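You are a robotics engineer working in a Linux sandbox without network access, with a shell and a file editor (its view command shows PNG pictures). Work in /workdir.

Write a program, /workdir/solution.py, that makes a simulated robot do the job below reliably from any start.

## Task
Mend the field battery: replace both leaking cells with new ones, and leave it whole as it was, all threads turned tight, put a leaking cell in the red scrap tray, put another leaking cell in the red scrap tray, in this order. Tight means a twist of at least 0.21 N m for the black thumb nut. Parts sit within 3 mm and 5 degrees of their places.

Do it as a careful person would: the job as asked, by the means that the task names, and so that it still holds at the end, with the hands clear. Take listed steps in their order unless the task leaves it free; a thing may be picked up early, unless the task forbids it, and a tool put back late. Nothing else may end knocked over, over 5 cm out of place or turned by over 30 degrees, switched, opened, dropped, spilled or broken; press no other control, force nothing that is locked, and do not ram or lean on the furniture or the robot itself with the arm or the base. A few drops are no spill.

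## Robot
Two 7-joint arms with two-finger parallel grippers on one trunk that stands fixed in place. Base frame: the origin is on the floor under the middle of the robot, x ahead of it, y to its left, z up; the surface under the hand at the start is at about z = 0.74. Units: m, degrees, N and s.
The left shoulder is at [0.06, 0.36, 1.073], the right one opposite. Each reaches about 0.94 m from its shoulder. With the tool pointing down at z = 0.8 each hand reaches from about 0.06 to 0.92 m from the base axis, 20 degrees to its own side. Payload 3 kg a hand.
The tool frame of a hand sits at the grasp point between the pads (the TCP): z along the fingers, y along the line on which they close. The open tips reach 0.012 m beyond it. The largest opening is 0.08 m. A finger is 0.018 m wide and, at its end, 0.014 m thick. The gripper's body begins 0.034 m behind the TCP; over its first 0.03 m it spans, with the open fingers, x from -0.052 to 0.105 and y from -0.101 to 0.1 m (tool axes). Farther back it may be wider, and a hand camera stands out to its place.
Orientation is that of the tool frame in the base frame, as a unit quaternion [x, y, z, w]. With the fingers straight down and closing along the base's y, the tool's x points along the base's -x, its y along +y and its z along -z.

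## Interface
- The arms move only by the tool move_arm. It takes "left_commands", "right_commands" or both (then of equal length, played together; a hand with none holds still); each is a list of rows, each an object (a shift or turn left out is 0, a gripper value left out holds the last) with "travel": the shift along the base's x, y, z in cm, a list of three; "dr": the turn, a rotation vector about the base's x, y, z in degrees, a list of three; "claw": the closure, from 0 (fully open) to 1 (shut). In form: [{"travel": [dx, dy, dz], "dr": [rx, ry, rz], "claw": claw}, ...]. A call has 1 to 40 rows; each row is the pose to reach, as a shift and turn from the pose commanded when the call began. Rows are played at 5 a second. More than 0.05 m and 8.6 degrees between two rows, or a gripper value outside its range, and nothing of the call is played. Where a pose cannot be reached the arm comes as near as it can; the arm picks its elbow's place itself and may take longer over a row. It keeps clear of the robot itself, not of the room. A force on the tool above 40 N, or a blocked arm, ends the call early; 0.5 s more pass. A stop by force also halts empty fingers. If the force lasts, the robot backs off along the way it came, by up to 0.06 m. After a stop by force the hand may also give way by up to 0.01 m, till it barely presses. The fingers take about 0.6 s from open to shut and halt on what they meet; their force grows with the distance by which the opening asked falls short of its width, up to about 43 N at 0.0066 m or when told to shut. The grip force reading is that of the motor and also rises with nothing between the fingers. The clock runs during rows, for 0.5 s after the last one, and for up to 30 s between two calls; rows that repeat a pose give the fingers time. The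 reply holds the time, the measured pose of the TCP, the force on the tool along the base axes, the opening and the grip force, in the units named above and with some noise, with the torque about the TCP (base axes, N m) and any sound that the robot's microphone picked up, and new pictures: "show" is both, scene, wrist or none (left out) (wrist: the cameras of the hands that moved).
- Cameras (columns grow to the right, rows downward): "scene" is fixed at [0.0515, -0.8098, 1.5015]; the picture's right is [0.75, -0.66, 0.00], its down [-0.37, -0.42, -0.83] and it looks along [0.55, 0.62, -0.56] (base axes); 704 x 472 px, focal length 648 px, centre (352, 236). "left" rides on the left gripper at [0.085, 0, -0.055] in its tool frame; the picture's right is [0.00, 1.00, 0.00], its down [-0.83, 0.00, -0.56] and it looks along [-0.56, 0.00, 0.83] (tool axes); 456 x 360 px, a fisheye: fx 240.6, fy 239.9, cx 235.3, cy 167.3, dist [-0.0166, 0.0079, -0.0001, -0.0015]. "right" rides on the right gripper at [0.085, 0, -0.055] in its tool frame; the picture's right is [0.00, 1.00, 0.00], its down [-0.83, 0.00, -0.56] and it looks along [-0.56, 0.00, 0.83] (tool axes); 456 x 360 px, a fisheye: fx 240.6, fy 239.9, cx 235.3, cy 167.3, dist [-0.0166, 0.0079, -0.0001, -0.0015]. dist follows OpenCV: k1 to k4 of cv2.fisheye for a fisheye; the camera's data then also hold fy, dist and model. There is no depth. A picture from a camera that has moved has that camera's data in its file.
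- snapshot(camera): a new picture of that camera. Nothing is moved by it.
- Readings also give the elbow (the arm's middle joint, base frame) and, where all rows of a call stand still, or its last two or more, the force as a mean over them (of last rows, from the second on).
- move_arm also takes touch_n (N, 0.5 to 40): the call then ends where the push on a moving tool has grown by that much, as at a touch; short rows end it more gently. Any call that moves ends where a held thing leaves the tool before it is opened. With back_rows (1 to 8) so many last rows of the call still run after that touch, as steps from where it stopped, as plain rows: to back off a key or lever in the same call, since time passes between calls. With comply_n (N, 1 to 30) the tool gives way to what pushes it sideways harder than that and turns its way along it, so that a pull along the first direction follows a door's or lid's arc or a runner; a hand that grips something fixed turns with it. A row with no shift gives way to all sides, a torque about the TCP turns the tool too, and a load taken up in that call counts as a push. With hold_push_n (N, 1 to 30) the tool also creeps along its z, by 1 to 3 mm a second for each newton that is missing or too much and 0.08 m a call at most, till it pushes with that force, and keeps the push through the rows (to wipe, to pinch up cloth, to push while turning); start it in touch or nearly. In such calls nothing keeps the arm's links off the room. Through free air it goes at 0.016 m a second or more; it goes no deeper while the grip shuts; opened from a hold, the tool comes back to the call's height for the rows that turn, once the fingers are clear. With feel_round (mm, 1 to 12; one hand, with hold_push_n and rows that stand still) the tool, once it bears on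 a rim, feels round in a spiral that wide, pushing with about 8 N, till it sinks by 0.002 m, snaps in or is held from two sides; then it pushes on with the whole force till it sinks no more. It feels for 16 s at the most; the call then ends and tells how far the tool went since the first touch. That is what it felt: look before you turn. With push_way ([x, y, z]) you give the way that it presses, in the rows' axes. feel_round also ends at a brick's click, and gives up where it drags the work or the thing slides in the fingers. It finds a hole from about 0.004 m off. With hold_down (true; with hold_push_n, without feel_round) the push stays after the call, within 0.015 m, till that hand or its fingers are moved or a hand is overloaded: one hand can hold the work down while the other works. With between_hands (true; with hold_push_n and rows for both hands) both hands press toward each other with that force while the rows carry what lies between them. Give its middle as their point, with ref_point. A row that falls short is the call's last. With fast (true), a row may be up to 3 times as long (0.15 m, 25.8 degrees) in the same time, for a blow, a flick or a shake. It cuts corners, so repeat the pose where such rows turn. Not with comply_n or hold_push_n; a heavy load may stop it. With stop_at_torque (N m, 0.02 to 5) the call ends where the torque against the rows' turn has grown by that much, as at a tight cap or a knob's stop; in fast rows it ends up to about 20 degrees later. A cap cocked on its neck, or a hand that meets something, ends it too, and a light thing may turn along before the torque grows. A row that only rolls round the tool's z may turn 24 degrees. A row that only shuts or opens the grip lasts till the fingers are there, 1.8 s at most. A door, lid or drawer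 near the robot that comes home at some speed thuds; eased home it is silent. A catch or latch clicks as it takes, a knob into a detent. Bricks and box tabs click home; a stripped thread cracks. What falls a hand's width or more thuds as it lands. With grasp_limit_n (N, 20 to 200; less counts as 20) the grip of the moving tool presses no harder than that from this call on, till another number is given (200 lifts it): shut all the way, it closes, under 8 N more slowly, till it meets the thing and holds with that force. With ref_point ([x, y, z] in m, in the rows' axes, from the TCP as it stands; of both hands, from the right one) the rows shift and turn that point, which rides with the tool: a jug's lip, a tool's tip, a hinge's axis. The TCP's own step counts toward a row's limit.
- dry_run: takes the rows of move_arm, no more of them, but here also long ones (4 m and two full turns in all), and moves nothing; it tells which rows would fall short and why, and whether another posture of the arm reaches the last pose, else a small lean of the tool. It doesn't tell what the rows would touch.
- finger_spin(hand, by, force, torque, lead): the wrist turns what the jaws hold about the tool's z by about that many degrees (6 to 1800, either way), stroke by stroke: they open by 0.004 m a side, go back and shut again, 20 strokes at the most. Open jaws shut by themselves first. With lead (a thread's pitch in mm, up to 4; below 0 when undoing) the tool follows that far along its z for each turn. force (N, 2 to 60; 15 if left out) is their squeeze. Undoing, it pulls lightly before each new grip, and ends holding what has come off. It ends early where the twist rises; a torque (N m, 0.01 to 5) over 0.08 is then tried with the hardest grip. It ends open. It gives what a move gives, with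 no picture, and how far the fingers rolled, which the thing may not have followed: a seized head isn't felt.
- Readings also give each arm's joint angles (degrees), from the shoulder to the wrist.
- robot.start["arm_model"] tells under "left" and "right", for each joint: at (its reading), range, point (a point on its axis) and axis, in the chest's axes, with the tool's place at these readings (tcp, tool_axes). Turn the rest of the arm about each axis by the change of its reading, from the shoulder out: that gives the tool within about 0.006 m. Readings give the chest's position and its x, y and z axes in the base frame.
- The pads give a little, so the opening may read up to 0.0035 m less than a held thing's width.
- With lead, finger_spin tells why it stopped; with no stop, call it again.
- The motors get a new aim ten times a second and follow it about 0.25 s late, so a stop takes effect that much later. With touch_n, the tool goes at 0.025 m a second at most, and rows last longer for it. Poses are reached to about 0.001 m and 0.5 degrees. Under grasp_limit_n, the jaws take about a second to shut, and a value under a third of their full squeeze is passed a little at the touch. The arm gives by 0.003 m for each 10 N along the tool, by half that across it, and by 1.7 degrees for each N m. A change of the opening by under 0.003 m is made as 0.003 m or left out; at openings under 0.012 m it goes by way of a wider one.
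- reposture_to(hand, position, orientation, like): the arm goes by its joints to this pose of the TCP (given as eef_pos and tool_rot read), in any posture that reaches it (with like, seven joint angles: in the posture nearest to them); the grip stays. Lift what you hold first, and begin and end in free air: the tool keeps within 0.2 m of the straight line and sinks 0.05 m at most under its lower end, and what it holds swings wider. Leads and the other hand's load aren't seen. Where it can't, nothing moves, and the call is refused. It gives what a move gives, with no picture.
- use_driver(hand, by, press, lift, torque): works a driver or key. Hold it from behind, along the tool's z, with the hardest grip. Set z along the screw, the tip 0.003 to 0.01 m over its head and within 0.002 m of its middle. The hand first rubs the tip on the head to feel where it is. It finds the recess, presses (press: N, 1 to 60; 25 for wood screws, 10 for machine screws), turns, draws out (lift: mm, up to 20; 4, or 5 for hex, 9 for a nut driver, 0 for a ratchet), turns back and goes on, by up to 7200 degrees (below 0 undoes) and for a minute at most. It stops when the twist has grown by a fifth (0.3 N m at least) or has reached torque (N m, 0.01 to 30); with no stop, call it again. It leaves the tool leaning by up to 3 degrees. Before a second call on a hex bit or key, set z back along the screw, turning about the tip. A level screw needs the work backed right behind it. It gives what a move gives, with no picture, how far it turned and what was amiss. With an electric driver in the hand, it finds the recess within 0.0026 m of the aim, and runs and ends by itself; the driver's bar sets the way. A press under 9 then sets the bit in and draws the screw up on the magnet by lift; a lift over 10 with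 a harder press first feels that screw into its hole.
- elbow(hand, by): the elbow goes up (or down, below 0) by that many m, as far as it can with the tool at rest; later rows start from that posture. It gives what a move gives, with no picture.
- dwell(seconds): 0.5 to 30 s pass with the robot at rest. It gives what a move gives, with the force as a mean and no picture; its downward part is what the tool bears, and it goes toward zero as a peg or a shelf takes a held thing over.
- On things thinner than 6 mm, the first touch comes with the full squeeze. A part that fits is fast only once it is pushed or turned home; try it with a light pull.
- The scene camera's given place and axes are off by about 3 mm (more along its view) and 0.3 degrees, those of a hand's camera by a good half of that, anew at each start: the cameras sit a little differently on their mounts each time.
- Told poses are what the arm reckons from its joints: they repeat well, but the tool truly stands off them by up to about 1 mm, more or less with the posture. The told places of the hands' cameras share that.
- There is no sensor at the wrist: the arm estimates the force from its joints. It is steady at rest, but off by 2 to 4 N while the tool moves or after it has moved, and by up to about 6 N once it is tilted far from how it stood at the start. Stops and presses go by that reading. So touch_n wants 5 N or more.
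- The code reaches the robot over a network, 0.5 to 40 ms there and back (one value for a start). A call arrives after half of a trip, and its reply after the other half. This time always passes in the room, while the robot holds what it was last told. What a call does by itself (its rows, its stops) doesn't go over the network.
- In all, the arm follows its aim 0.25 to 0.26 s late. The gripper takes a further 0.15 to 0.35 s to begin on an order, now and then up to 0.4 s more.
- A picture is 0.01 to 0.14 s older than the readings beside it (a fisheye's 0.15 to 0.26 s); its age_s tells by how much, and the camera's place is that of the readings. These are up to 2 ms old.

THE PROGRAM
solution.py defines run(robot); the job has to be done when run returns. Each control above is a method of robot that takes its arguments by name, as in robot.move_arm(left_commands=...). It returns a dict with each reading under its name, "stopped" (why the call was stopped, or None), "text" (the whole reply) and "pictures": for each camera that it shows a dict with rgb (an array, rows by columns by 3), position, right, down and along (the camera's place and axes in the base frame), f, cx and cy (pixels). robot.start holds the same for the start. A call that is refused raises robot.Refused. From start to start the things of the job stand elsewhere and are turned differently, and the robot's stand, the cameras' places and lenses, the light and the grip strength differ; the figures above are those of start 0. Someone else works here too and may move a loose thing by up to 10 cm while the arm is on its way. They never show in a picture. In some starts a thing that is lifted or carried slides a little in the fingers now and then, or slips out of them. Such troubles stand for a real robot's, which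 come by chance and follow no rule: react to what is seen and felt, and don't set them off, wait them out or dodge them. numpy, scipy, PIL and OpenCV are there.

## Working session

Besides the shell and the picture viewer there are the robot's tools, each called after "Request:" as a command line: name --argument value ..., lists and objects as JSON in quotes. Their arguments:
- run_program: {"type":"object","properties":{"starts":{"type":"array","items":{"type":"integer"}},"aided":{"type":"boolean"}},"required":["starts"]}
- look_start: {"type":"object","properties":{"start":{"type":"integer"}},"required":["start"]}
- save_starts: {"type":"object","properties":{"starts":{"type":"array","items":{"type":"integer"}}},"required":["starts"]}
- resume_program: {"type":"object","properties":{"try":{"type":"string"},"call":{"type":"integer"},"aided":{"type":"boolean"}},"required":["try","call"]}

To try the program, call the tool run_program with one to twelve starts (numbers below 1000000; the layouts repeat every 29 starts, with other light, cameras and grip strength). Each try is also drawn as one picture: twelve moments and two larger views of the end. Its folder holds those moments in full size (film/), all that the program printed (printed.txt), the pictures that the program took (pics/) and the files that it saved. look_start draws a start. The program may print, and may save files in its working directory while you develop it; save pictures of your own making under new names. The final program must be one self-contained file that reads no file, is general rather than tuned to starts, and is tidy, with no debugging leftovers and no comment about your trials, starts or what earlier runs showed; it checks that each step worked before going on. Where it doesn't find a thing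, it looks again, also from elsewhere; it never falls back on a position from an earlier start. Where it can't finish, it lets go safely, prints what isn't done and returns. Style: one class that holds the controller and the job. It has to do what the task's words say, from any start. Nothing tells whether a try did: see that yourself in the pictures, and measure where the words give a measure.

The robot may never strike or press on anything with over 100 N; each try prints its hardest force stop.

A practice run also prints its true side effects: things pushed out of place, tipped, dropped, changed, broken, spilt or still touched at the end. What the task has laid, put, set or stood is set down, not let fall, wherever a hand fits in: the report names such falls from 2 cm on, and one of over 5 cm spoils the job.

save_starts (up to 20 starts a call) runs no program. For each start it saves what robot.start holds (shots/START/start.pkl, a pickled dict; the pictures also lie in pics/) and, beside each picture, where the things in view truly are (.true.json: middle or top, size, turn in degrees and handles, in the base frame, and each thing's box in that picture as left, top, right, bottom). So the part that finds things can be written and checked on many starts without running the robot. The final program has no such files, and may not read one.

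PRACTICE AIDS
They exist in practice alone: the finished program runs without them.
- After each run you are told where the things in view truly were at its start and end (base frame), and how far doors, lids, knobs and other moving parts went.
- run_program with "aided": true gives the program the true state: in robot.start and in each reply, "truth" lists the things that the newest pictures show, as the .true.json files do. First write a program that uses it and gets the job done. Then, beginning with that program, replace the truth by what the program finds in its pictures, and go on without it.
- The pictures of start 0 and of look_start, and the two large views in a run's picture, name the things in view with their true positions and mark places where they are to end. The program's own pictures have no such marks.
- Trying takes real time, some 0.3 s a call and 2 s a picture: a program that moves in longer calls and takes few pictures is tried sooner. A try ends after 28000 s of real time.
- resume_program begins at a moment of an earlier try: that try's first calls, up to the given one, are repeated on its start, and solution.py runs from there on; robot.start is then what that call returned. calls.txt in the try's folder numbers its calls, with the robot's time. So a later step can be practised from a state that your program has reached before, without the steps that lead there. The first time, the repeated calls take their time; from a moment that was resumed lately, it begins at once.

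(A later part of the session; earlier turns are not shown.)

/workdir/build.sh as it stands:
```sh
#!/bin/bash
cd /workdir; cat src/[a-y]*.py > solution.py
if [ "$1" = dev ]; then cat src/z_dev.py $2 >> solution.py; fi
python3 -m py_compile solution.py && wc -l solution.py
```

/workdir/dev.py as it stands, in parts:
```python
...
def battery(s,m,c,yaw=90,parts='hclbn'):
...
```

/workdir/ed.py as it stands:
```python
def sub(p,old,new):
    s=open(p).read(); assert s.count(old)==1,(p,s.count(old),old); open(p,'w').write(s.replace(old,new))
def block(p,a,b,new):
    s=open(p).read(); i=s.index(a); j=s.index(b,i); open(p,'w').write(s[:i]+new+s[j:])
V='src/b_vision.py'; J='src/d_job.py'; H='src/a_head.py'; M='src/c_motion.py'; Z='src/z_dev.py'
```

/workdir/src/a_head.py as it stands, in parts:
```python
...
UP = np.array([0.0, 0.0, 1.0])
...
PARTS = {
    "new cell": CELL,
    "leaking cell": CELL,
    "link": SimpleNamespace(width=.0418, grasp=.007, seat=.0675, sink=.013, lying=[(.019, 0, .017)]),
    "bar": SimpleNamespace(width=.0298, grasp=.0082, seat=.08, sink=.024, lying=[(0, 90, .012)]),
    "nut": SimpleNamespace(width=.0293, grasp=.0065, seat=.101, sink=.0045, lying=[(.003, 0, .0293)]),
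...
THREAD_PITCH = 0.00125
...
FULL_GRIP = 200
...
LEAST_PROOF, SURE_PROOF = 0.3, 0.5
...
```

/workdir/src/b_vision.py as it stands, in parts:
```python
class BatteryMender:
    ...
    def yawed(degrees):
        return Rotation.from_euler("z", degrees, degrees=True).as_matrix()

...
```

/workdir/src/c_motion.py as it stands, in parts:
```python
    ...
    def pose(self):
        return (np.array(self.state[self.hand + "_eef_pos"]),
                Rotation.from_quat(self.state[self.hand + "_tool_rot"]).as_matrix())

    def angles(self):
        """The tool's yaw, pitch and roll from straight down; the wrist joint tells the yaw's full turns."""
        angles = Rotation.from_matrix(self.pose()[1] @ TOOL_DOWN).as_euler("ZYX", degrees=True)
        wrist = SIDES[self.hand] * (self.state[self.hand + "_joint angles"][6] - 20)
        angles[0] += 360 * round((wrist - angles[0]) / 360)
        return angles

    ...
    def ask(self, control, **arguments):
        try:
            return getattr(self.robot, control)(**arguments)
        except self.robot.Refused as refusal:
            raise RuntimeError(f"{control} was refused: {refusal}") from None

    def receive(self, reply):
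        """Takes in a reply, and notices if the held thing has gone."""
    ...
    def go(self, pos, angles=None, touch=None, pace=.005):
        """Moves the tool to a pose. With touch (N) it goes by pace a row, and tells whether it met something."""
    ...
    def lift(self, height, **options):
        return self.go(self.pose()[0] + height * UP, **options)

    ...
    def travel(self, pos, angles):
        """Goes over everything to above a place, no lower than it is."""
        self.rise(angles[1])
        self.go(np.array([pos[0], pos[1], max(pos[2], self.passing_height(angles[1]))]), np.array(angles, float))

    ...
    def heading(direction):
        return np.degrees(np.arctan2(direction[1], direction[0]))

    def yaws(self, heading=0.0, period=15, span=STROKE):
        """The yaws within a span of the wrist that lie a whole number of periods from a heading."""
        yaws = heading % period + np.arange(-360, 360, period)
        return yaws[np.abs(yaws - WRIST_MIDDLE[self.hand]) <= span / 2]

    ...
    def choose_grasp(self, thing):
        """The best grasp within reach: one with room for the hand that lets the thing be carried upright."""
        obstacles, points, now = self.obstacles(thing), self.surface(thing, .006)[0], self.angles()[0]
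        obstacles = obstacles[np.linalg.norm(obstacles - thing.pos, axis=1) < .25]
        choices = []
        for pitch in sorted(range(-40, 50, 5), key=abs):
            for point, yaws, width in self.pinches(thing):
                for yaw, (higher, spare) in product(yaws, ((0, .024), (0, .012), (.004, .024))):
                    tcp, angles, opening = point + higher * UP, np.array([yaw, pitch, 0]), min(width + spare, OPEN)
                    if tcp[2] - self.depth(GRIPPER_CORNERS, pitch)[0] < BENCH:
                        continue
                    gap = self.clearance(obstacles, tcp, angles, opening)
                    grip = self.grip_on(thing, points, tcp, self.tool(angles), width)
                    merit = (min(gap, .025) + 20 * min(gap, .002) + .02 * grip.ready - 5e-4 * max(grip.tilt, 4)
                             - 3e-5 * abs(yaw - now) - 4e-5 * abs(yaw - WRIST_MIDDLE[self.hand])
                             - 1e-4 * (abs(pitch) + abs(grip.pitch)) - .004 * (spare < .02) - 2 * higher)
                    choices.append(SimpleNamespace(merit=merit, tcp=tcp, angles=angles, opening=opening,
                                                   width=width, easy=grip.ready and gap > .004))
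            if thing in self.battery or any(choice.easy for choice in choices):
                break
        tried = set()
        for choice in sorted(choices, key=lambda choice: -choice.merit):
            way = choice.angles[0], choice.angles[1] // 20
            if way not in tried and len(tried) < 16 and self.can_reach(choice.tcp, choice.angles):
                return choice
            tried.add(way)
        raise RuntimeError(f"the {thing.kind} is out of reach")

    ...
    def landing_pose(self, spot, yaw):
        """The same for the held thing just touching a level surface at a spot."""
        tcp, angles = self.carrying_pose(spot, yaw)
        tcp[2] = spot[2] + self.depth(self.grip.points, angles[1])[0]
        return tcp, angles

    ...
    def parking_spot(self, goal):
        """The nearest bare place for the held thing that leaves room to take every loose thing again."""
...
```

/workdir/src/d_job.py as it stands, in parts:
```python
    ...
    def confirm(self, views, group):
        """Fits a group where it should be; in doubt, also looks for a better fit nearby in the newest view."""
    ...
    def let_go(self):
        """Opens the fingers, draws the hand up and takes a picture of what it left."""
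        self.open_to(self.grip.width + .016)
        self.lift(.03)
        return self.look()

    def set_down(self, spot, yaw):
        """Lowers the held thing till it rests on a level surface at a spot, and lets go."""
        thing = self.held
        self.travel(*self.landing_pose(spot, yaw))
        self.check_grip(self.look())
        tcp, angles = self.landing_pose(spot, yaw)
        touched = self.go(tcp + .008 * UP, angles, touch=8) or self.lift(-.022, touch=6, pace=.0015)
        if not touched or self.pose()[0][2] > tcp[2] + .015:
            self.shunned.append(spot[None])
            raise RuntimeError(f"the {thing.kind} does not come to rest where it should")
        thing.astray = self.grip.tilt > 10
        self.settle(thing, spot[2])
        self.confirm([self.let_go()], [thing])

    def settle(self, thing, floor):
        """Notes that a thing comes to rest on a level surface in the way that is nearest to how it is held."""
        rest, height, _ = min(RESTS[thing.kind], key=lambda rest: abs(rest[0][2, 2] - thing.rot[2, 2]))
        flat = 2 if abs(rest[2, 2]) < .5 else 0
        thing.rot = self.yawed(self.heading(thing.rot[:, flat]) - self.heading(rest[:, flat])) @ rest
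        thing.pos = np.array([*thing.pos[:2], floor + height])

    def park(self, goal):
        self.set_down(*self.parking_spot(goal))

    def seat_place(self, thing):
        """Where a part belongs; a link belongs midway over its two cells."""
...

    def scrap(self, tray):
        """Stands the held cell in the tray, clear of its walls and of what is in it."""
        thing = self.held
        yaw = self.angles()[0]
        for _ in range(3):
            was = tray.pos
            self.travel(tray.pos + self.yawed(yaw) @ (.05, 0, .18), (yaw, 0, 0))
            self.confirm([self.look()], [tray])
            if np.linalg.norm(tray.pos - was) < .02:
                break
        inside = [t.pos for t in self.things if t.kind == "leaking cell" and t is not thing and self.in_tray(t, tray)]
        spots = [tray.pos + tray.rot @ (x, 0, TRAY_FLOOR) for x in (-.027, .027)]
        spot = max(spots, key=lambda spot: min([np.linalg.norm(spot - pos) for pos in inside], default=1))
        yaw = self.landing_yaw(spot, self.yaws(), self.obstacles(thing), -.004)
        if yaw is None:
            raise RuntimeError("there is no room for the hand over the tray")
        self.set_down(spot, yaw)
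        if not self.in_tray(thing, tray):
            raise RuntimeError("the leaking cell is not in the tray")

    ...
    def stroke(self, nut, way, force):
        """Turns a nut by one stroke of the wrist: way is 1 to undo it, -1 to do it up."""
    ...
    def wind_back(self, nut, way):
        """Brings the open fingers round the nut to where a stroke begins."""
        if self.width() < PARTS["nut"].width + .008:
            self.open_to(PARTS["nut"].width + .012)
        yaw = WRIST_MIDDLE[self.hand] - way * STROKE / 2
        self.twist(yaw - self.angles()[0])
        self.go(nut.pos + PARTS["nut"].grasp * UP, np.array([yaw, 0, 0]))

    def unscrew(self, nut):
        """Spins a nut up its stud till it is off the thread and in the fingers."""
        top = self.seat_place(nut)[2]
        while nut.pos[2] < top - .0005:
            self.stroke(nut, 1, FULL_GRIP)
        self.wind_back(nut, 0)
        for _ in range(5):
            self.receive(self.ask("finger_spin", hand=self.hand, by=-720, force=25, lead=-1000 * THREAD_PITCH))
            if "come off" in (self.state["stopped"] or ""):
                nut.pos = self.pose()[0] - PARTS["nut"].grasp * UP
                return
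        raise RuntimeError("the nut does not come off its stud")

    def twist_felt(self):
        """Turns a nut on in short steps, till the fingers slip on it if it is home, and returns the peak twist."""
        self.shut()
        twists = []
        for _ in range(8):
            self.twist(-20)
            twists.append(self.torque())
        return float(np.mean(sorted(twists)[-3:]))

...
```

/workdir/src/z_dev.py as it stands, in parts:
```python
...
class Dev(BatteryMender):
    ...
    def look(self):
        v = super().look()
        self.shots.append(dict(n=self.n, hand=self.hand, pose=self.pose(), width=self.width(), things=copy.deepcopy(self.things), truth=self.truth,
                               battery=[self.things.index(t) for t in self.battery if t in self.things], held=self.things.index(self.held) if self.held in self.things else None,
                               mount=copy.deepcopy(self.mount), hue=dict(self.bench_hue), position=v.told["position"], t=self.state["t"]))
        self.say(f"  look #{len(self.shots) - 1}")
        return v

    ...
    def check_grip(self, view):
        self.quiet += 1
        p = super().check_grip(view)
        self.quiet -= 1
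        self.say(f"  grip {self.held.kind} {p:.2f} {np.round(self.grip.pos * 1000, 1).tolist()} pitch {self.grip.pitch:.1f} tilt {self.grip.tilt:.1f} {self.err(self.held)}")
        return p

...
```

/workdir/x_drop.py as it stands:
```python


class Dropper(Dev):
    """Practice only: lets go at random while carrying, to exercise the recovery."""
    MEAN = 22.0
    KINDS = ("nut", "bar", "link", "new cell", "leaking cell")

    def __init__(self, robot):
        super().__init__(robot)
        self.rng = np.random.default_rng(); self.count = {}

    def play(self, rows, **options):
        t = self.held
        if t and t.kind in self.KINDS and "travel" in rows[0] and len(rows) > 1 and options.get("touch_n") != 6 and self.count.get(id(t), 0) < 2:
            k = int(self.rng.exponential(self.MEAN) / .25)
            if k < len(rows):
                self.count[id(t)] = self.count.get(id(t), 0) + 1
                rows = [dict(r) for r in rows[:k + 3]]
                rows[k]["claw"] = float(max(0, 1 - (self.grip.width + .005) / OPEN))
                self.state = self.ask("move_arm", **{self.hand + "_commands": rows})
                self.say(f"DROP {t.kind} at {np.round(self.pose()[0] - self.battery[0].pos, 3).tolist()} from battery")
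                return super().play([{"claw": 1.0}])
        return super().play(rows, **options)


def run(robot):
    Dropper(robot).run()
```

```bash
cd /workdir && python3 - <<'E'
from ed import *
sub(M,'- 5e-4 * max(grip.tilt, 4)','- 1e-3 * max(grip.tilt, 4)')
block(J,'    def unscrew','    def twist_felt','''    def unscrew(self, nut):
        """Spins a nut up its stud till it is off the thread and between the fingers."""
        top = self.seat_place(nut)[2]
        while nut.pos[2] < top - .0005:
            self.stroke(nut, 1, FULL_GRIP)
        for _ in range(2):
            self.wind_back(nut, 0)
            self.receive(self.ask("finger_spin", hand=self.hand, by=-720, force=25, lead=-1000 * THREAD_PITCH))
            if "come off" in (self.state["stopped"] or ""):
                nut.pos = self.pose()[0] - PARTS["nut"].grasp * UP
                return
        self.wind_back(nut, 0)      # a nut that only rested on the thread gives no such sign
        proof = self.proof([self.look()], [nut], np.array([.0005, .0005, .003, 0, 0, 0]))
        if proof < SURE_PROOF or nut.pos[2] < top - .002:
            raise RuntimeError("the nut does not come off its stud")

''')
block(J,'    def set_down','    def settle','''    def set_down(self, spot, yaw):
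        """Lowers the held thing till it rests on a level surface at a spot, and lets go."""
        thing, (tcp, angles) = self.held, self.landing_pose(spot, yaw)
        touched = self.go(tcp + .008 * UP, angles, touch=8) or self.lift(-.022, touch=6, pace=.0015)
        if not touched or self.pose()[0][2] > tcp[2] + .015:
            self.shunned.append(spot[None])
            raise RuntimeError(f"the {thing.kind} does not come to rest where it should")
        thing.astray = self.grip.tilt > 10
        self.settle(thing, spot[2])
        self.confirm([self.let_go()], [thing])

''')
sub(J,'''        self.set_down(*self.parking_spot(goal))
''','''        spot, yaw = self.parking_spot(goal)
        self.travel(*self.landing_pose(spot, yaw))
        self.check_grip(self.look())
        self.set_down(spot, yaw)
''')
block(J,'    def scrap','        inside = [','''    def scrap(self, tray):
        """Looks at the tray from beside it, and stands the held cell in it, clear of its walls and contents."""
        thing = self.held
        for _ in range(3):
            was, away = tray.pos, self.heading(thing.pos - tray.pos)
            yaw = min(self.yaws(away + 90, 180), key=lambda yaw: abs(yaw - self.angles()[0]))
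            self.travel(tray.pos + self.yawed(away) @ (.11, 0, .16), (yaw, 0, 0))
            view = self.look()
            self.check_grip(view)
            self.confirm([view], [tray])
            if np.linalg.norm(tray.pos - was) < .02:
                break
''')
sub(J,'''            raise RuntimeError("there is no room for the hand over the tray")
''','''            raise RuntimeError("there is no room for the hand over the tray")
        self.travel(self.pose()[0], self.landing_pose(spot, yaw)[1])
        self.go(*self.landing_pose(spot + .08 * UP, yaw))
''')
s=open('x_drop.py').read()
s=s.replace('MEAN = 22.0','MEAN = {"nut": 25, "bar": 10, "link": 8, "new cell": 14, "leaking cell": 40}').replace('self.rng.exponential(self.MEAN)','self.rng.exponential(self.MEAN[t.kind] * (1 if np.linalg.norm((self.pose()[0] - self.battery[0].pos)[:2] * (1, .5)) < .11 else 2.5))').replace('< 2:','< 3:')
open('x_drop.py','w').write(s)
E
./build.sh dev x_drop.py
```

```text
1495 solution.py
```

Request:
run_program --starts '[19,20,21,22,23,24]' --aided true

```text
start 19: the program ran to its end; ended at 1202 s after 791 calls; force stops 0; side effects: none; picture: runs/025_start19/film.png
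truly, at the start (base frame, m): blue dry cell middle [0.585, 0.065, 0.778], turned -90.0 degrees; blue dry cell middle [0.585, 0.019, 0.778], turned -90.0 degrees; blue dry cell middle [0.625, -0.298, 0.77], turned 98.0 degrees; blue dry cell middle [0.477, -0.309, 0.776], turned -72.0 degrees; blue dry cell middle [0.585, -0.119, 0.778], turned -90.0 degrees; blue dry cell middle [0.585, -0.165, 0.778], turned -90.0 degrees; yellow cell link middle [0.585, 0.042, 0.819], turned -90.0 degrees; yellow cell link middle [0.585, -0.05, 0.819], turned -90.0 degrees; yellow cell link middle [0.585, -0.142, 0.819], turned -90.0 degrees; clamp bar middle [0.585, -0.05, 0.82], turned -90.0 degrees; black thumb nut middle [0.585, 0.11, 0.833], turned -90.0 degrees; black thumb nut middle [0.585, -0.21, 0.833], turned -90.0 degrees; leaking cell middle [0.585, -0.027, 0.778], turned -90.0 degrees; leaking cell middle [0.585, -0.073, 0.778], turned -90.0 degrees; cells scrap top [0.55, 0.237, 0.744], turned -106.0 degrees; red scrap tray middle [0.55, 0.237, 0.76], turned -106.0 degrees
truly, at the end (base frame, m): blue dry cell middle [0.584, 0.064, 0.778], turned -90.0 degrees; blue dry cell middle [0.584, 0.018, 0.778], turned -90.0 degrees; blue dry cell middle [0.583, -0.028, 0.778], turned 100.0 degrees; blue dry cell middle [0.584, -0.074, 0.778], turned -85.0 degrees; blue dry cell middle [0.584, -0.12, 0.778], turned -90.0 degrees; blue dry cell middle [0.584, -0.166, 0.778], turned -90.0 degrees; yellow cell link middle [0.584, 0.041, 0.819], turned -90.0 degrees; yellow cell link middle [0.584, -0.05, 0.819], turned -89.0 degrees; yellow cell link middle [0.584, -0.142, 0.819], turned -90.0 degrees; clamp bar middle [0.513, -0.06, 0.746], turned -94.0 degrees;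 black thumb nut middle [0.48, 0.032, 0.748], turned -101.0 degrees; black thumb nut middle [0.473, -0.161, 0.748], turned 124.0 degrees; leaking cell middle [0.498, 0.448, 0.77], turned -91.0 degrees; leaking cell middle [0.433, 0.354, 0.77], turned -90.0 degrees; cells scrap top [0.55, 0.237, 0.744], turned -106.0 degrees; spare cell block middle [0.487, -0.34, 0.755], turned -72.0 degrees
Trouble: the link slipped out of the fingers.
Trouble: the link slipped out of the fingers.
Trouble: the link slipped out of the fingers.
Trouble: the bar slipped out of the fingers.
Trouble: the bar slipped out of the fingers.
Trouble: something is in the way to the bar.
Trouble: something is in the way to the bar.
Trouble: something is in the way to the bar.
Trouble: something is in the way to the bar.
Trouble: something is in the way to the bar.
Trouble: something is in the way to the bar.
Trouble: something is in the way to the bar.
Trouble: something is in the way to the bar.
Giving up: the bar could not be put in place.
Not done: mend the battery; put a leaking cell in the tray; put another leaking cell in the tray.
t 1201.6 cpu 113

start 20: the program ran to its end; ended at 1421 s after 971 calls; force stops 0; side effects: none; picture: runs/025_start20/film.png
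truly, at the start (base frame, m): blue dry cell middle [0.585, 0.165, 0.778], turned -90.0 degrees; blue dry cell middle [0.585, 0.119, 0.778], turned -90.0 degrees; blue dry cell middle [0.627, -0.229, 0.77], turned 12.0 degrees; blue dry cell middle [0.489, -0.145, 0.776], turned -88.0 degrees; blue dry cell middle [0.585, -0.019, 0.778], turned -90.0 degrees; blue dry cell middle [0.585, -0.065, 0.778], turned -90.0 degrees; yellow cell link middle [0.585, 0.142, 0.819], turned -90.0 degrees; yellow cell link middle [0.585, 0.05, 0.819], turned -90.0 degrees; yellow cell link middle [0.585, -0.042, 0.819], turned -90.0 degrees; clamp bar middle [0.585, 0.05, 0.82], turned -90.0 degrees; black thumb nut middle [0.585, 0.21, 0.833], turned -90.0 degrees; black thumb nut middle [0.585, -0.11, 0.833], turned -90.0 degrees; leaking cell middle [0.585, 0.073, 0.778], turned -90.0 degrees; leaking cell middle [0.585, 0.027, 0.778], turned -90.0 degrees; cells scrap top [0.457, 0.35, 0.744], turned -92.0 degrees; red scrap tray middle [0.457, 0.35, 0.76], turned -92.0 degrees
truly, at the end (base frame, m): blue dry cell middle [0.584, 0.166, 0.778], turned -92.0 degrees; blue dry cell middle [0.583, 0.12, 0.778], turned -92.0 degrees; blue dry cell middle [0.583, 0.075, 0.778], turned 24.0 degrees; blue dry cell middle [0.583, 0.029, 0.778], turned -58.0 degrees; blue dry cell middle [0.582, -0.017, 0.778], turned -91.0 degrees; blue dry cell middle [0.582, -0.063, 0.778], turned -91.0 degrees; yellow cell link middle [0.584, 0.144, 0.819], turned -91.0 degrees; yellow cell link middle [0.583, 0.051, 0.819], turned -91.0 degrees; yellow cell link middle [0.582, -0.04, 0.819], turned -91.0 degrees; clamp bar middle [0.582, 0.052, 0.82], turned -91.0 degrees; black thumb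 nut middle [0.585, 0.212, 0.833], turned 60.0 degrees; black thumb nut middle [0.581, -0.108, 0.834], turned 114.0 degrees; leaking cell middle [0.454, 0.378, 0.774], turned 150.0 degrees; leaking cell middle [0.453, 0.323, 0.774], turned -90.0 degrees; cells scrap top [0.457, 0.35, 0.744], turned -92.0 degrees; red scrap tray middle [0.457, 0.35, 0.76], turned -92.0 degrees
Trouble: the nut slipped out of the fingers.
Trouble: the bar slipped out of the fingers.
Trouble: the link slipped out of the fingers.
Trouble: the link slipped out of the fingers.
Trouble: the leaking cell slipped out of the fingers.
Trouble: the leaking cell slipped out of the fingers.
Trouble: the new cell slipped out of the fingers.
A nut is tight at 0.32 N m.
A nut is tight at 0.38 N m.
Trouble: the leaking cell slipped out of the fingers.
The battery is mended and both cells are in the tray.
t 1420.8 cpu 78

start 21: the program ran to its end; ended at 1517 s after 1043 calls; force stops 0; side effects: none; picture: runs/025_start21/film.png
truly, at the start (base frame, m): blue dry cell middle [0.585, 0.165, 0.778], turned -90.0 degrees; blue dry cell middle [0.585, 0.119, 0.778], turned -90.0 degrees; blue dry cell middle [0.503, -0.095, 0.77], turned -121.0 degrees; blue dry cell middle [0.682, -0.188, 0.776], turned -81.0 degrees; blue dry cell middle [0.585, -0.019, 0.778], turned -90.0 degrees; blue dry cell middle [0.585, -0.065, 0.778], turned -90.0 degrees; yellow cell link middle [0.585, 0.142, 0.819], turned -90.0 degrees; yellow cell link middle [0.585, 0.05, 0.819], turned -90.0 degrees; yellow cell link middle [0.585, -0.042, 0.819], turned -90.0 degrees; clamp bar middle [0.585, 0.05, 0.82], turned -90.0 degrees; black thumb nut middle [0.585, 0.21, 0.833], turned -90.0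 degrees; black thumb nut middle [0.585, -0.11, 0.833], turned -90.0 degrees; leaking cell middle [0.585, 0.073, 0.778], turned -90.0 degrees; leaking cell middle [0.585, 0.027, 0.778], turned -90.0 degrees; cells scrap top [0.493, 0.331, 0.744], turned -79.0 degrees; red scrap tray middle [0.493, 0.331, 0.76], turned -79.0 degrees
truly, at the end (base frame, m): blue dry cell middle [0.585, 0.165, 0.778], turned -90.0 degrees; blue dry cell middle [0.585, 0.119, 0.778], turned -90.0 degrees; blue dry cell middle [0.584, 0.074, 0.778], turned 162.0 degrees; blue dry cell middle [0.585, 0.027, 0.778], turned 15.0 degrees; blue dry cell middle [0.584, -0.019, 0.778], turned -90.0 degrees; blue dry cell middle [0.585, -0.065, 0.778], turned -90.0 degrees; yellow cell link middle [0.585, 0.142, 0.819], turned -90.0 degrees; yellow cell link middle [0.585, 0.05, 0.819], turned -87.0 degrees; yellow cell link middle [0.647, -0.068, 0.759], turned -79.0 degrees; clamp bar middle [0.515, 0.049, 0.746], turned -90.0 degrees; black thumb nut middle [0.479, 0.127, 0.748], turned -102.0 degrees; black thumb nut middle [0.515, -0.25, 0.748], turned -166.0 degrees; leaking cell middle [0.353, 0.432, 0.77], turned -90.0 degrees; leaking cell middle [0.465, 0.481, 0.77], turned -90.0 degrees; cells scrap top [0.493, 0.331, 0.744], turned -79.0 degrees; red scrap tray middle [0.493, 0.331, 0.76], turned -79.0 degrees
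Trouble: the nut slipped out of the fingers.
Trouble: the nut is out of reach.
Trouble: the nut is out of reach.
Trouble: the nut is out of reach.
Trouble: the new cell slipped out of the fingers.
Trouble: the new cell slipped out of the fingers.
Trouble: the new cell is not where it was.
Trouble: the holder is not where it was.
Trouble: the new cell slipped out of the fingers.
Trouble: the new cell slipped out of the fingers.
Trouble: the new cell slipped out of the fingers.
Trouble: the bar slipped out of the fingers.
Trouble: something is in the way to the bar.
Trouble: something is in the way to the bar.
Trouble: something is in the way to the bar.
Trouble: something is in the way to the bar.
Trouble: something is in the way to the bar.
Trouble: something is in the way to the bar.
Trouble: something is in the way to the bar.
Trouble: something is in the way to the bar.
Trouble: something is in the way to the bar.
Giving up: the bar could not be put in place.
Not done: mend the battery; put a leaking cell in the tray; put another leaking cell in the tray.
t 1516.5 cpu 165

start 22: the program ran to its end; ended at 908 s after 578 calls; force stops 0; side effects: none; picture: runs/025_start22/film.png
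truly, at the start (base frame, m): blue dry cell middle [0.585, 0.115, 0.778], turned -90.0 degrees; blue dry cell middle [0.585, 0.069, 0.778], turned -90.0 degrees; blue dry cell middle [0.49, -0.053, 0.77], turned -28.0 degrees; blue dry cell middle [0.489, -0.288, 0.776], turned -98.0 degrees; blue dry cell middle [0.585, -0.069, 0.778], turned -90.0 degrees; blue dry cell middle [0.585, -0.115, 0.778], turned -90.0 degrees; yellow cell link middle [0.585, 0.092, 0.819], turned -90.0 degrees; yellow cell link middle [0.585, 0.0, 0.819], turned -90.0 degrees; yellow cell link middle [0.585, -0.092, 0.819], turned -90.0 degrees; clamp bar middle [0.585, 0.0, 0.82], turned -90.0 degrees; black thumb nut middle [0.585, 0.16, 0.833], turned -90.0 degrees; black thumb nut middle [0.585, -0.16, 0.833], turned -90.0 degrees; leaking cell middle [0.585, 0.023, 0.778], turned -90.0 degrees; leaking cell middle [0.585, -0.023, 0.778], turned -90.0 degrees; cells scrap top [0.577, 0.327, 0.744], turned -107.0 degrees; red scrap tray middle [0.577, 0.327, 0.76], turned -107.0 degrees
truly, at the end (base frame, m): blue dry cell middle [0.585, 0.115, 0.778], turned -90.0 degrees; blue dry cell middle [0.585, 0.069, 0.778], turned -90.0 degrees; blue dry cell middle [0.489, -0.054, 0.77], turned -30.0 degrees; blue dry cell middle [0.489, -0.288, 0.776], turned -98.0 degrees; blue dry cell middle [0.584, -0.069, 0.778], turned -90.0 degrees; blue dry cell middle [0.583, -0.114, 0.778], turned -90.0 degrees; yellow cell link middle [0.585, 0.092, 0.819], turned -91.0 degrees; yellow cell link middle [0.481, -0.017, 0.758], turned 3.0 degrees; yellow cell link middle [0.584, -0.091, 0.819], turned -90.0 degrees; clamp bar middle [0.399, 0.096, 0.746], turned -91.0 degrees; black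 thumb nut middle [0.479, 0.143, 0.748], turned -101.0 degrees; black thumb nut middle [0.432, -0.143, 0.748], turned -147.0 degrees; leaking cell middle [0.584, 0.023, 0.778], turned -90.0 degrees; leaking cell middle [0.584, -0.022, 0.778], turned -90.0 degrees; cells scrap top [0.577, 0.327, 0.744], turned -107.0 degrees; spare cell block middle [0.485, -0.32, 0.755], turned -98.0 degrees
Trouble: the bar slipped out of the fingers.
Trouble: the bar slipped out of the fingers.
Trouble: the link slipped out of the fingers.
Trouble: something is in the way to the link.
Trouble: something is in the way to the link.
Trouble: something is in the way to the link.
Trouble: something is in the way to the link.
Trouble: something is in the way to the link.
Trouble: something is in the way to the link.
Trouble: something is in the way to the link.
Trouble: something is in the way to the link.
Trouble: something is in the way to the link.
Giving up: the link could not be put in place.
Not done: mend the battery; put a leaking cell in the tray; put another leaking cell in the tray.
t 907.9 cpu 66

start 23: the program ran to its end; ended at 1288 s after 882 calls; force stops 0; side effects: none; picture: runs/025_start23/film.png
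truly, at the start (base frame, m): blue dry cell middle [0.635, 0.165, 0.778], turned -90.0 degrees; blue dry cell middle [0.635, 0.119, 0.778], turned -90.0 degrees; blue dry cell middle [0.424, -0.24, 0.77], turned -52.0 degrees; blue dry cell middle [0.713, -0.212, 0.776], turned -120.0 degrees; blue dry cell middle [0.635, -0.019, 0.778], turned -90.0 degrees; blue dry cell middle [0.635, -0.065, 0.778], turned -90.0 degrees; yellow cell link middle [0.635, 0.142, 0.819], turned -90.0 degrees; yellow cell link middle [0.635, 0.05, 0.819], turned -90.0 degrees; yellow cell link middle [0.635, -0.042, 0.819], turned -90.0 degrees; clamp bar middle [0.635, 0.05, 0.82], turned -90.0 degrees; black thumb nut middle [0.635, 0.21, 0.833], turned -90.0 degrees; black thumb nut middle [0.635, -0.11, 0.833], turned -90.0 degrees; leaking cell middle [0.635, 0.073, 0.778], turned -90.0 degrees; leaking cell middle [0.635, 0.027, 0.778], turned -90.0 degrees; cells scrap top [0.623, 0.373, 0.744], turned -118.0 degrees; red scrap tray middle [0.623, 0.373, 0.76], turned -118.0 degrees
truly, at the end (base frame, m): blue dry cell middle [0.632, 0.167, 0.778], turned -90.0 degrees; blue dry cell middle [0.632, 0.121, 0.778], turned -91.0 degrees; blue dry cell middle [0.633, 0.076, 0.778], turned -81.0 degrees; blue dry cell middle [0.634, 0.03, 0.778], turned -90.0 degrees; blue dry cell middle [0.634, -0.016, 0.778], turned -90.0 degrees; blue dry cell middle [0.634, -0.062, 0.778], turned -89.0 degrees; yellow cell link middle [0.633, 0.145, 0.819], turned -89.0 degrees; yellow cell link middle [0.634, 0.052, 0.819], turned -88.0 degrees; yellow cell link middle [0.633, -0.039, 0.819], turned -90.0 degrees; clamp bar middle [0.633, 0.053, 0.82], turned -90.0 degrees; black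 thumb nut middle [0.632, 0.213, 0.833], turned -177.0 degrees; black thumb nut middle [0.634, -0.107, 0.835], turned -172.0 degrees; leaking cell middle [0.633, 0.4, 0.774], turned -94.0 degrees; leaking cell middle [0.609, 0.354, 0.774], turned -60.0 degrees; cells scrap top [0.623, 0.373, 0.744], turned -118.0 degrees; red scrap tray middle [0.623, 0.373, 0.76], turned -118.0 degrees
Trouble: the link slipped out of the fingers.
Trouble: the leaking cell slipped out of the fingers.
Trouble: something is in the way to the leaking cell.
Trouble: something is in the way to the leaking cell.
Trouble: something is in the way to the leaking cell.
Trouble: something is in the way to the leaking cell.
Trouble: something is in the way to the leaking cell.
Trouble: something is in the way to the leaking cell.
Trouble: the fingers missed the leaking cell.
A nut is tight at 0.34 N m.
A nut is tight at 0.31 N m.
The battery is mended and both cells are in the tray.
t 1287.8 cpu 63

start 24: the program ran to its end; ended at 1090 s after 743 calls; force stops 0; side effects: none; picture: runs/025_start24/film.png
truly, at the start (base frame, m): blue dry cell middle [0.685, 0.115, 0.778], turned -90.0 degrees; blue dry cell middle [0.685, 0.069, 0.778], turned -90.0 degrees; blue dry cell middle [0.811, -0.284, 0.77], turned -133.0 degrees; blue dry cell middle [0.643, -0.266, 0.776], turned -79.0 degrees; blue dry cell middle [0.685, -0.069, 0.778], turned -90.0 degrees; blue dry cell middle [0.685, -0.115, 0.778], turned -90.0 degrees; yellow cell link middle [0.685, 0.092, 0.819], turned -90.0 degrees; yellow cell link middle [0.685, 0.0, 0.819], turned -90.0 degrees; yellow cell link middle [0.685, -0.092, 0.819], turned -90.0 degrees; clamp bar middle [0.685, 0.0,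 0.82], turned -90.0 degrees; black thumb nut middle [0.685, 0.16, 0.833], turned -90.0 degrees; black thumb nut middle [0.685, -0.16, 0.833], turned -90.0 degrees; leaking cell middle [0.685, 0.023, 0.778], turned -90.0 degrees; leaking cell middle [0.685, -0.023, 0.778], turned -90.0 degrees; cells scrap top [0.693, 0.302, 0.744], turned -54.0 degrees; red scrap tray middle [0.693, 0.302, 0.76], turned -54.0 degrees
truly, at the end (base frame, m): blue dry cell middle [0.685, 0.115, 0.778], turned -90.0 degrees; blue dry cell middle [0.685, 0.069, 0.778], turned -90.0 degrees; blue dry cell middle [0.685, 0.023, 0.778], turned -148.0 degrees; blue dry cell middle [0.685, -0.024, 0.778], turned -50.0 degrees; blue dry cell middle [0.685, -0.069, 0.778], turned -90.0 degrees; blue dry cell middle [0.685, -0.115, 0.778], turned -90.0 degrees; yellow cell link middle [0.685, 0.092, 0.819], turned -90.0 degrees; yellow cell link middle [0.555, 0.115, 0.758], turned -74.0 degrees; yellow cell link middle [0.684, -0.092, 0.819], turned -90.0 degrees; clamp bar middle [0.513, -0.048, 0.746], turned -90.0 degrees; black thumb nut middle [0.594, 0.155, 0.748], turned -36.0 degrees; black thumb nut middle [0.592, -0.144, 0.748], turned -130.0 degrees; leaking cell middle [0.593, 0.449, 0.77], turned -90.0 degrees; leaking cell middle [0.527, 0.353, 0.77], turned -37.0 degrees; cells scrap top [0.693, 0.302, 0.744], turned -54.0 degrees; spare cell block middle [0.648, -0.297, 0.755], turned -79.0 degrees
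Trouble: the nut slipped out of the fingers.
Trouble: the link slipped out of the fingers.
Trouble: the leaking cell slipped out of the fingers.
Trouble: the link slipped out of the fingers.
Trouble: something is in the way to the link.
Trouble: something is in the way to the link.
Trouble: something is in the way to the link.
Trouble: something is in the way to the link.
Trouble: something is in the way to the link.
Trouble: something is in the way to the link.
Trouble: something is in the way to the link.
Trouble: something is in the way to the link.
Trouble: something is in the way to the link.
Giving up: the link could not be put in place.
Not done: mend the battery; put a leaking cell in the tray; put another leaking cell in the tray.
t 1090.0 cpu 69
```

```bash
cd /workdir && wc -l src/*.py && cat build.sh && cat src/a_head.py
```

```text
  100 src/a_head.py
  469 src/b_vision.py
  280 src/c_motion.py
  502 src/d_job.py
  117 src/z_dev.py
 1468 total
#!/bin/bash
cd /workdir; cat src/[a-y]*.py > solution.py
if [ "$1" = dev ]; then cat src/z_dev.py $2 >> solution.py; fi
python3 -m py_compile solution.py && wc -l solution.py
"""Mends the field battery: swaps its two leaking cells for new ones and scraps them."""
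from itertools import product
from types import SimpleNamespace

import cv2
import numpy as np
from scipy import ndimage
from scipy.spatial import cKDTree
from scipy.spatial.transform import Rotation

BENCH = 0.74
UP = np.array([0.0, 0.0, 1.0])
LEVEL = np.eye(3)
FLIPPED = np.diag([1.0, -1.0, -1.0])
ON_SIDE = np.array([[1.0, 0.0, 0.0], [0.0, 0.0, -1.0], [0.0, 1.0, 0.0]])
TOOL_DOWN = np.diag([-1.0, 1.0, -1.0])
SIDES = {"left": 1, "right": -1}

# A solid is an upright prism in its thing's own frame:
# (x, y, half length, half width, corner radius, bottom, top). A cell's z points to its plus end.
STUDS = (-.16, .16)
LINKS = (-.092, 0, .092)
POCKETS = (-.115, -.069, -.023, .023, .069, .115)
BAND = 0.0117           # where a new cell's orange band begins
CAN = (0, 0, .0154, .0154, .0154, -.031, .0292)
SOLIDS = {
    "new cell": [(0, 0, .0167, .0167, .0167, *ends) for ends in ((-.0296, BAND), (BAND, .0279))] + [CAN],
    "leaking cell": [(0, 0, .0167, .0167, .0167, -.0296, .0279), CAN],
    "nut": [(0, 0, .0145, .0145, .0145, -.002, .0075), (0, 0, .009, .009, .009, -.0075, -.002)],
    "link": [(0, 0, .0452, .0212, .0125, -.0063, .0063),
             (0, 0, .0085, .0085, .0085, .0065, .027),
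             (0, 0, .0067, .0067, .0067, .029, .0295)],
    "bar": [(0, 0, .175, .0149, .007, -.0058, .0058)],
    "holder": [(0, 0, .18, .028, .006, .003, .0324)]
              + [(x, 0, .004, .004, .004, .032, .094) for x in STUDS]
              + [(x, 0, .003, .003, .003, .094, .098) for x in STUDS],
    "tray": [(0, 0, .065, .055, .008, -.019, .02)],
}
# A mark is a circle on a face: (x, z, radius, the side it faces).
MARKS = {
    "nut": [(0, side * .0075, .004, side) for side in (-1, 1)],
    "link": [(x, .0065, .003, 1) for x in (-.023, .023)],
    "bar": [(x, side * .006, radius, side) for side in (-1, 1)
            for radius, places in ((.0055, STUDS), (.0103, LINKS)) for x in places],
    "holder": [(x, .0324, radius, 1) for x in POCKETS for radius in (.0185, .0225)],
}
# The ways a thing can lie on the bench: (orientation, height of its origin, headings to try).
ANY_WAY, HALF_WAY = range(0, 360, 15), range(0, 180, 10)
RESTS = {
    "new cell": [(LEVEL, .033, [0]), (FLIPPED, .033, [0]), (ON_SIDE, .0165, ANY_WAY)],
    "leaking cell": [(LEVEL, .0305, [0]), (FLIPPED, .0305, [0]), (ON_SIDE, .0165, HALF_WAY)],
    "nut": [(LEVEL, .0075, [0]), (FLIPPED, .0075, [0]), (ON_SIDE, .0148, ANY_WAY)],
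    "link": [(LEVEL, .0065, HALF_WAY), (ON_SIDE, .021, ANY_WAY)],
    "bar": [(LEVEL, .006, range(0, 180, 3))],
    "holder": [(LEVEL, 0, range(0, 180, 4))],
    "tray": [(LEVEL, .02, HALF_WAY)],
}
# Per part: its width in the fingers, how far above its origin they take it, the height of its
# origin when seated, how far it sinks from where it can first catch on its way there, and the
# pinches for when it lies on its side: (how far along its axis, yaw from that axis, width).
CELL = SimpleNamespace(width=.0328, grasp=.022, seat=.0383, sink=.024,
                       lying=[(along, 0, .0328) for along in (-.014, 0, .014)] + [(0, 90, .0605)])
PARTS = {
    "new cell": CELL,
    "leaking cell": CELL,
    "link": SimpleNamespace(width=.0418, grasp=.007, seat=.0675, sink=.013, lying=[(.019, 0, .017)]),
    "bar": SimpleNamespace(width=.0298, grasp=.0082, seat=.08, sink=.024, lying=[(0, 90, .012)]),
    "nut": SimpleNamespace(width=.0293, grasp=.0065, seat=.101, sink=.0045, lying=[(.003, 0, .0293)]),
}
NUT_HOME = 0.0935       # height of a nut that bears on the bar
THREAD_PITCH = 0.00125
STROKE = 260            # degrees that the wrist turns a nut in one go
TIGHT = 0.3             # N m; leaves a margin over the 0.21 asked for
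TRAY_FLOOR = -0.016     # from the tray's origin

SHOULDER = np.array([.06, .36])
REACH = 0.8
SAFE_HEIGHT = BENCH + 0.12      # all on the bench that has to be passed over is lower
WRIST_MIDDLE = {"left": -70, "right": 70}       # the yaw in the middle of each wrist's range
# What of the gripper comes lowest as it pitches, in the tool frame: the body's edges, then the fingertips.
GRIPPER_CORNERS = np.array([(-.054, 0, -.032), (.107, 0, -.032), (-.009, 0, .0125), (.009, 0, .0125)])
OPEN = 0.08
FULL_GRIP = 200
MOST_ROWS = 40
# Where a hand looks over the bench from: (x, y to its own side, z, pitch).
OUTLOOKS = [(.5, .22, 1.08, 20), (.64, .26, 1.02, 0)]
MORE_OUTLOOKS = [(.42, .02, 1.04, 20), (.73, .08, .98, 0), (.7, .42, .98, 0), (.48, .5, 1.04, 20)]

# Colour classes of a pixel, as bits.
BARE, BLUE, GREY, DARK, WARM, YELLOW, RED = (1 << bit for bit in range(7))
PAINT = {"new cell": BLUE, "leaking cell": WARM, "nut": DARK, "link": YELLOW, "bar": GREY,
         "holder": DARK | GREY | BLUE | WARM, "tray": RED}
LEAST_PROOF, SURE_PROOF = 0.3, 0.5

# The bench is mapped on this grid of points.
GRID_STEP = 0.008
GRID = np.stack(np.meshgrid(np.arange(.16, 1.05, GRID_STEP), np.arange(-.8, .8, GRID_STEP), BENCH,
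                            indexing="ij"), -1)[:, :, 0]
```

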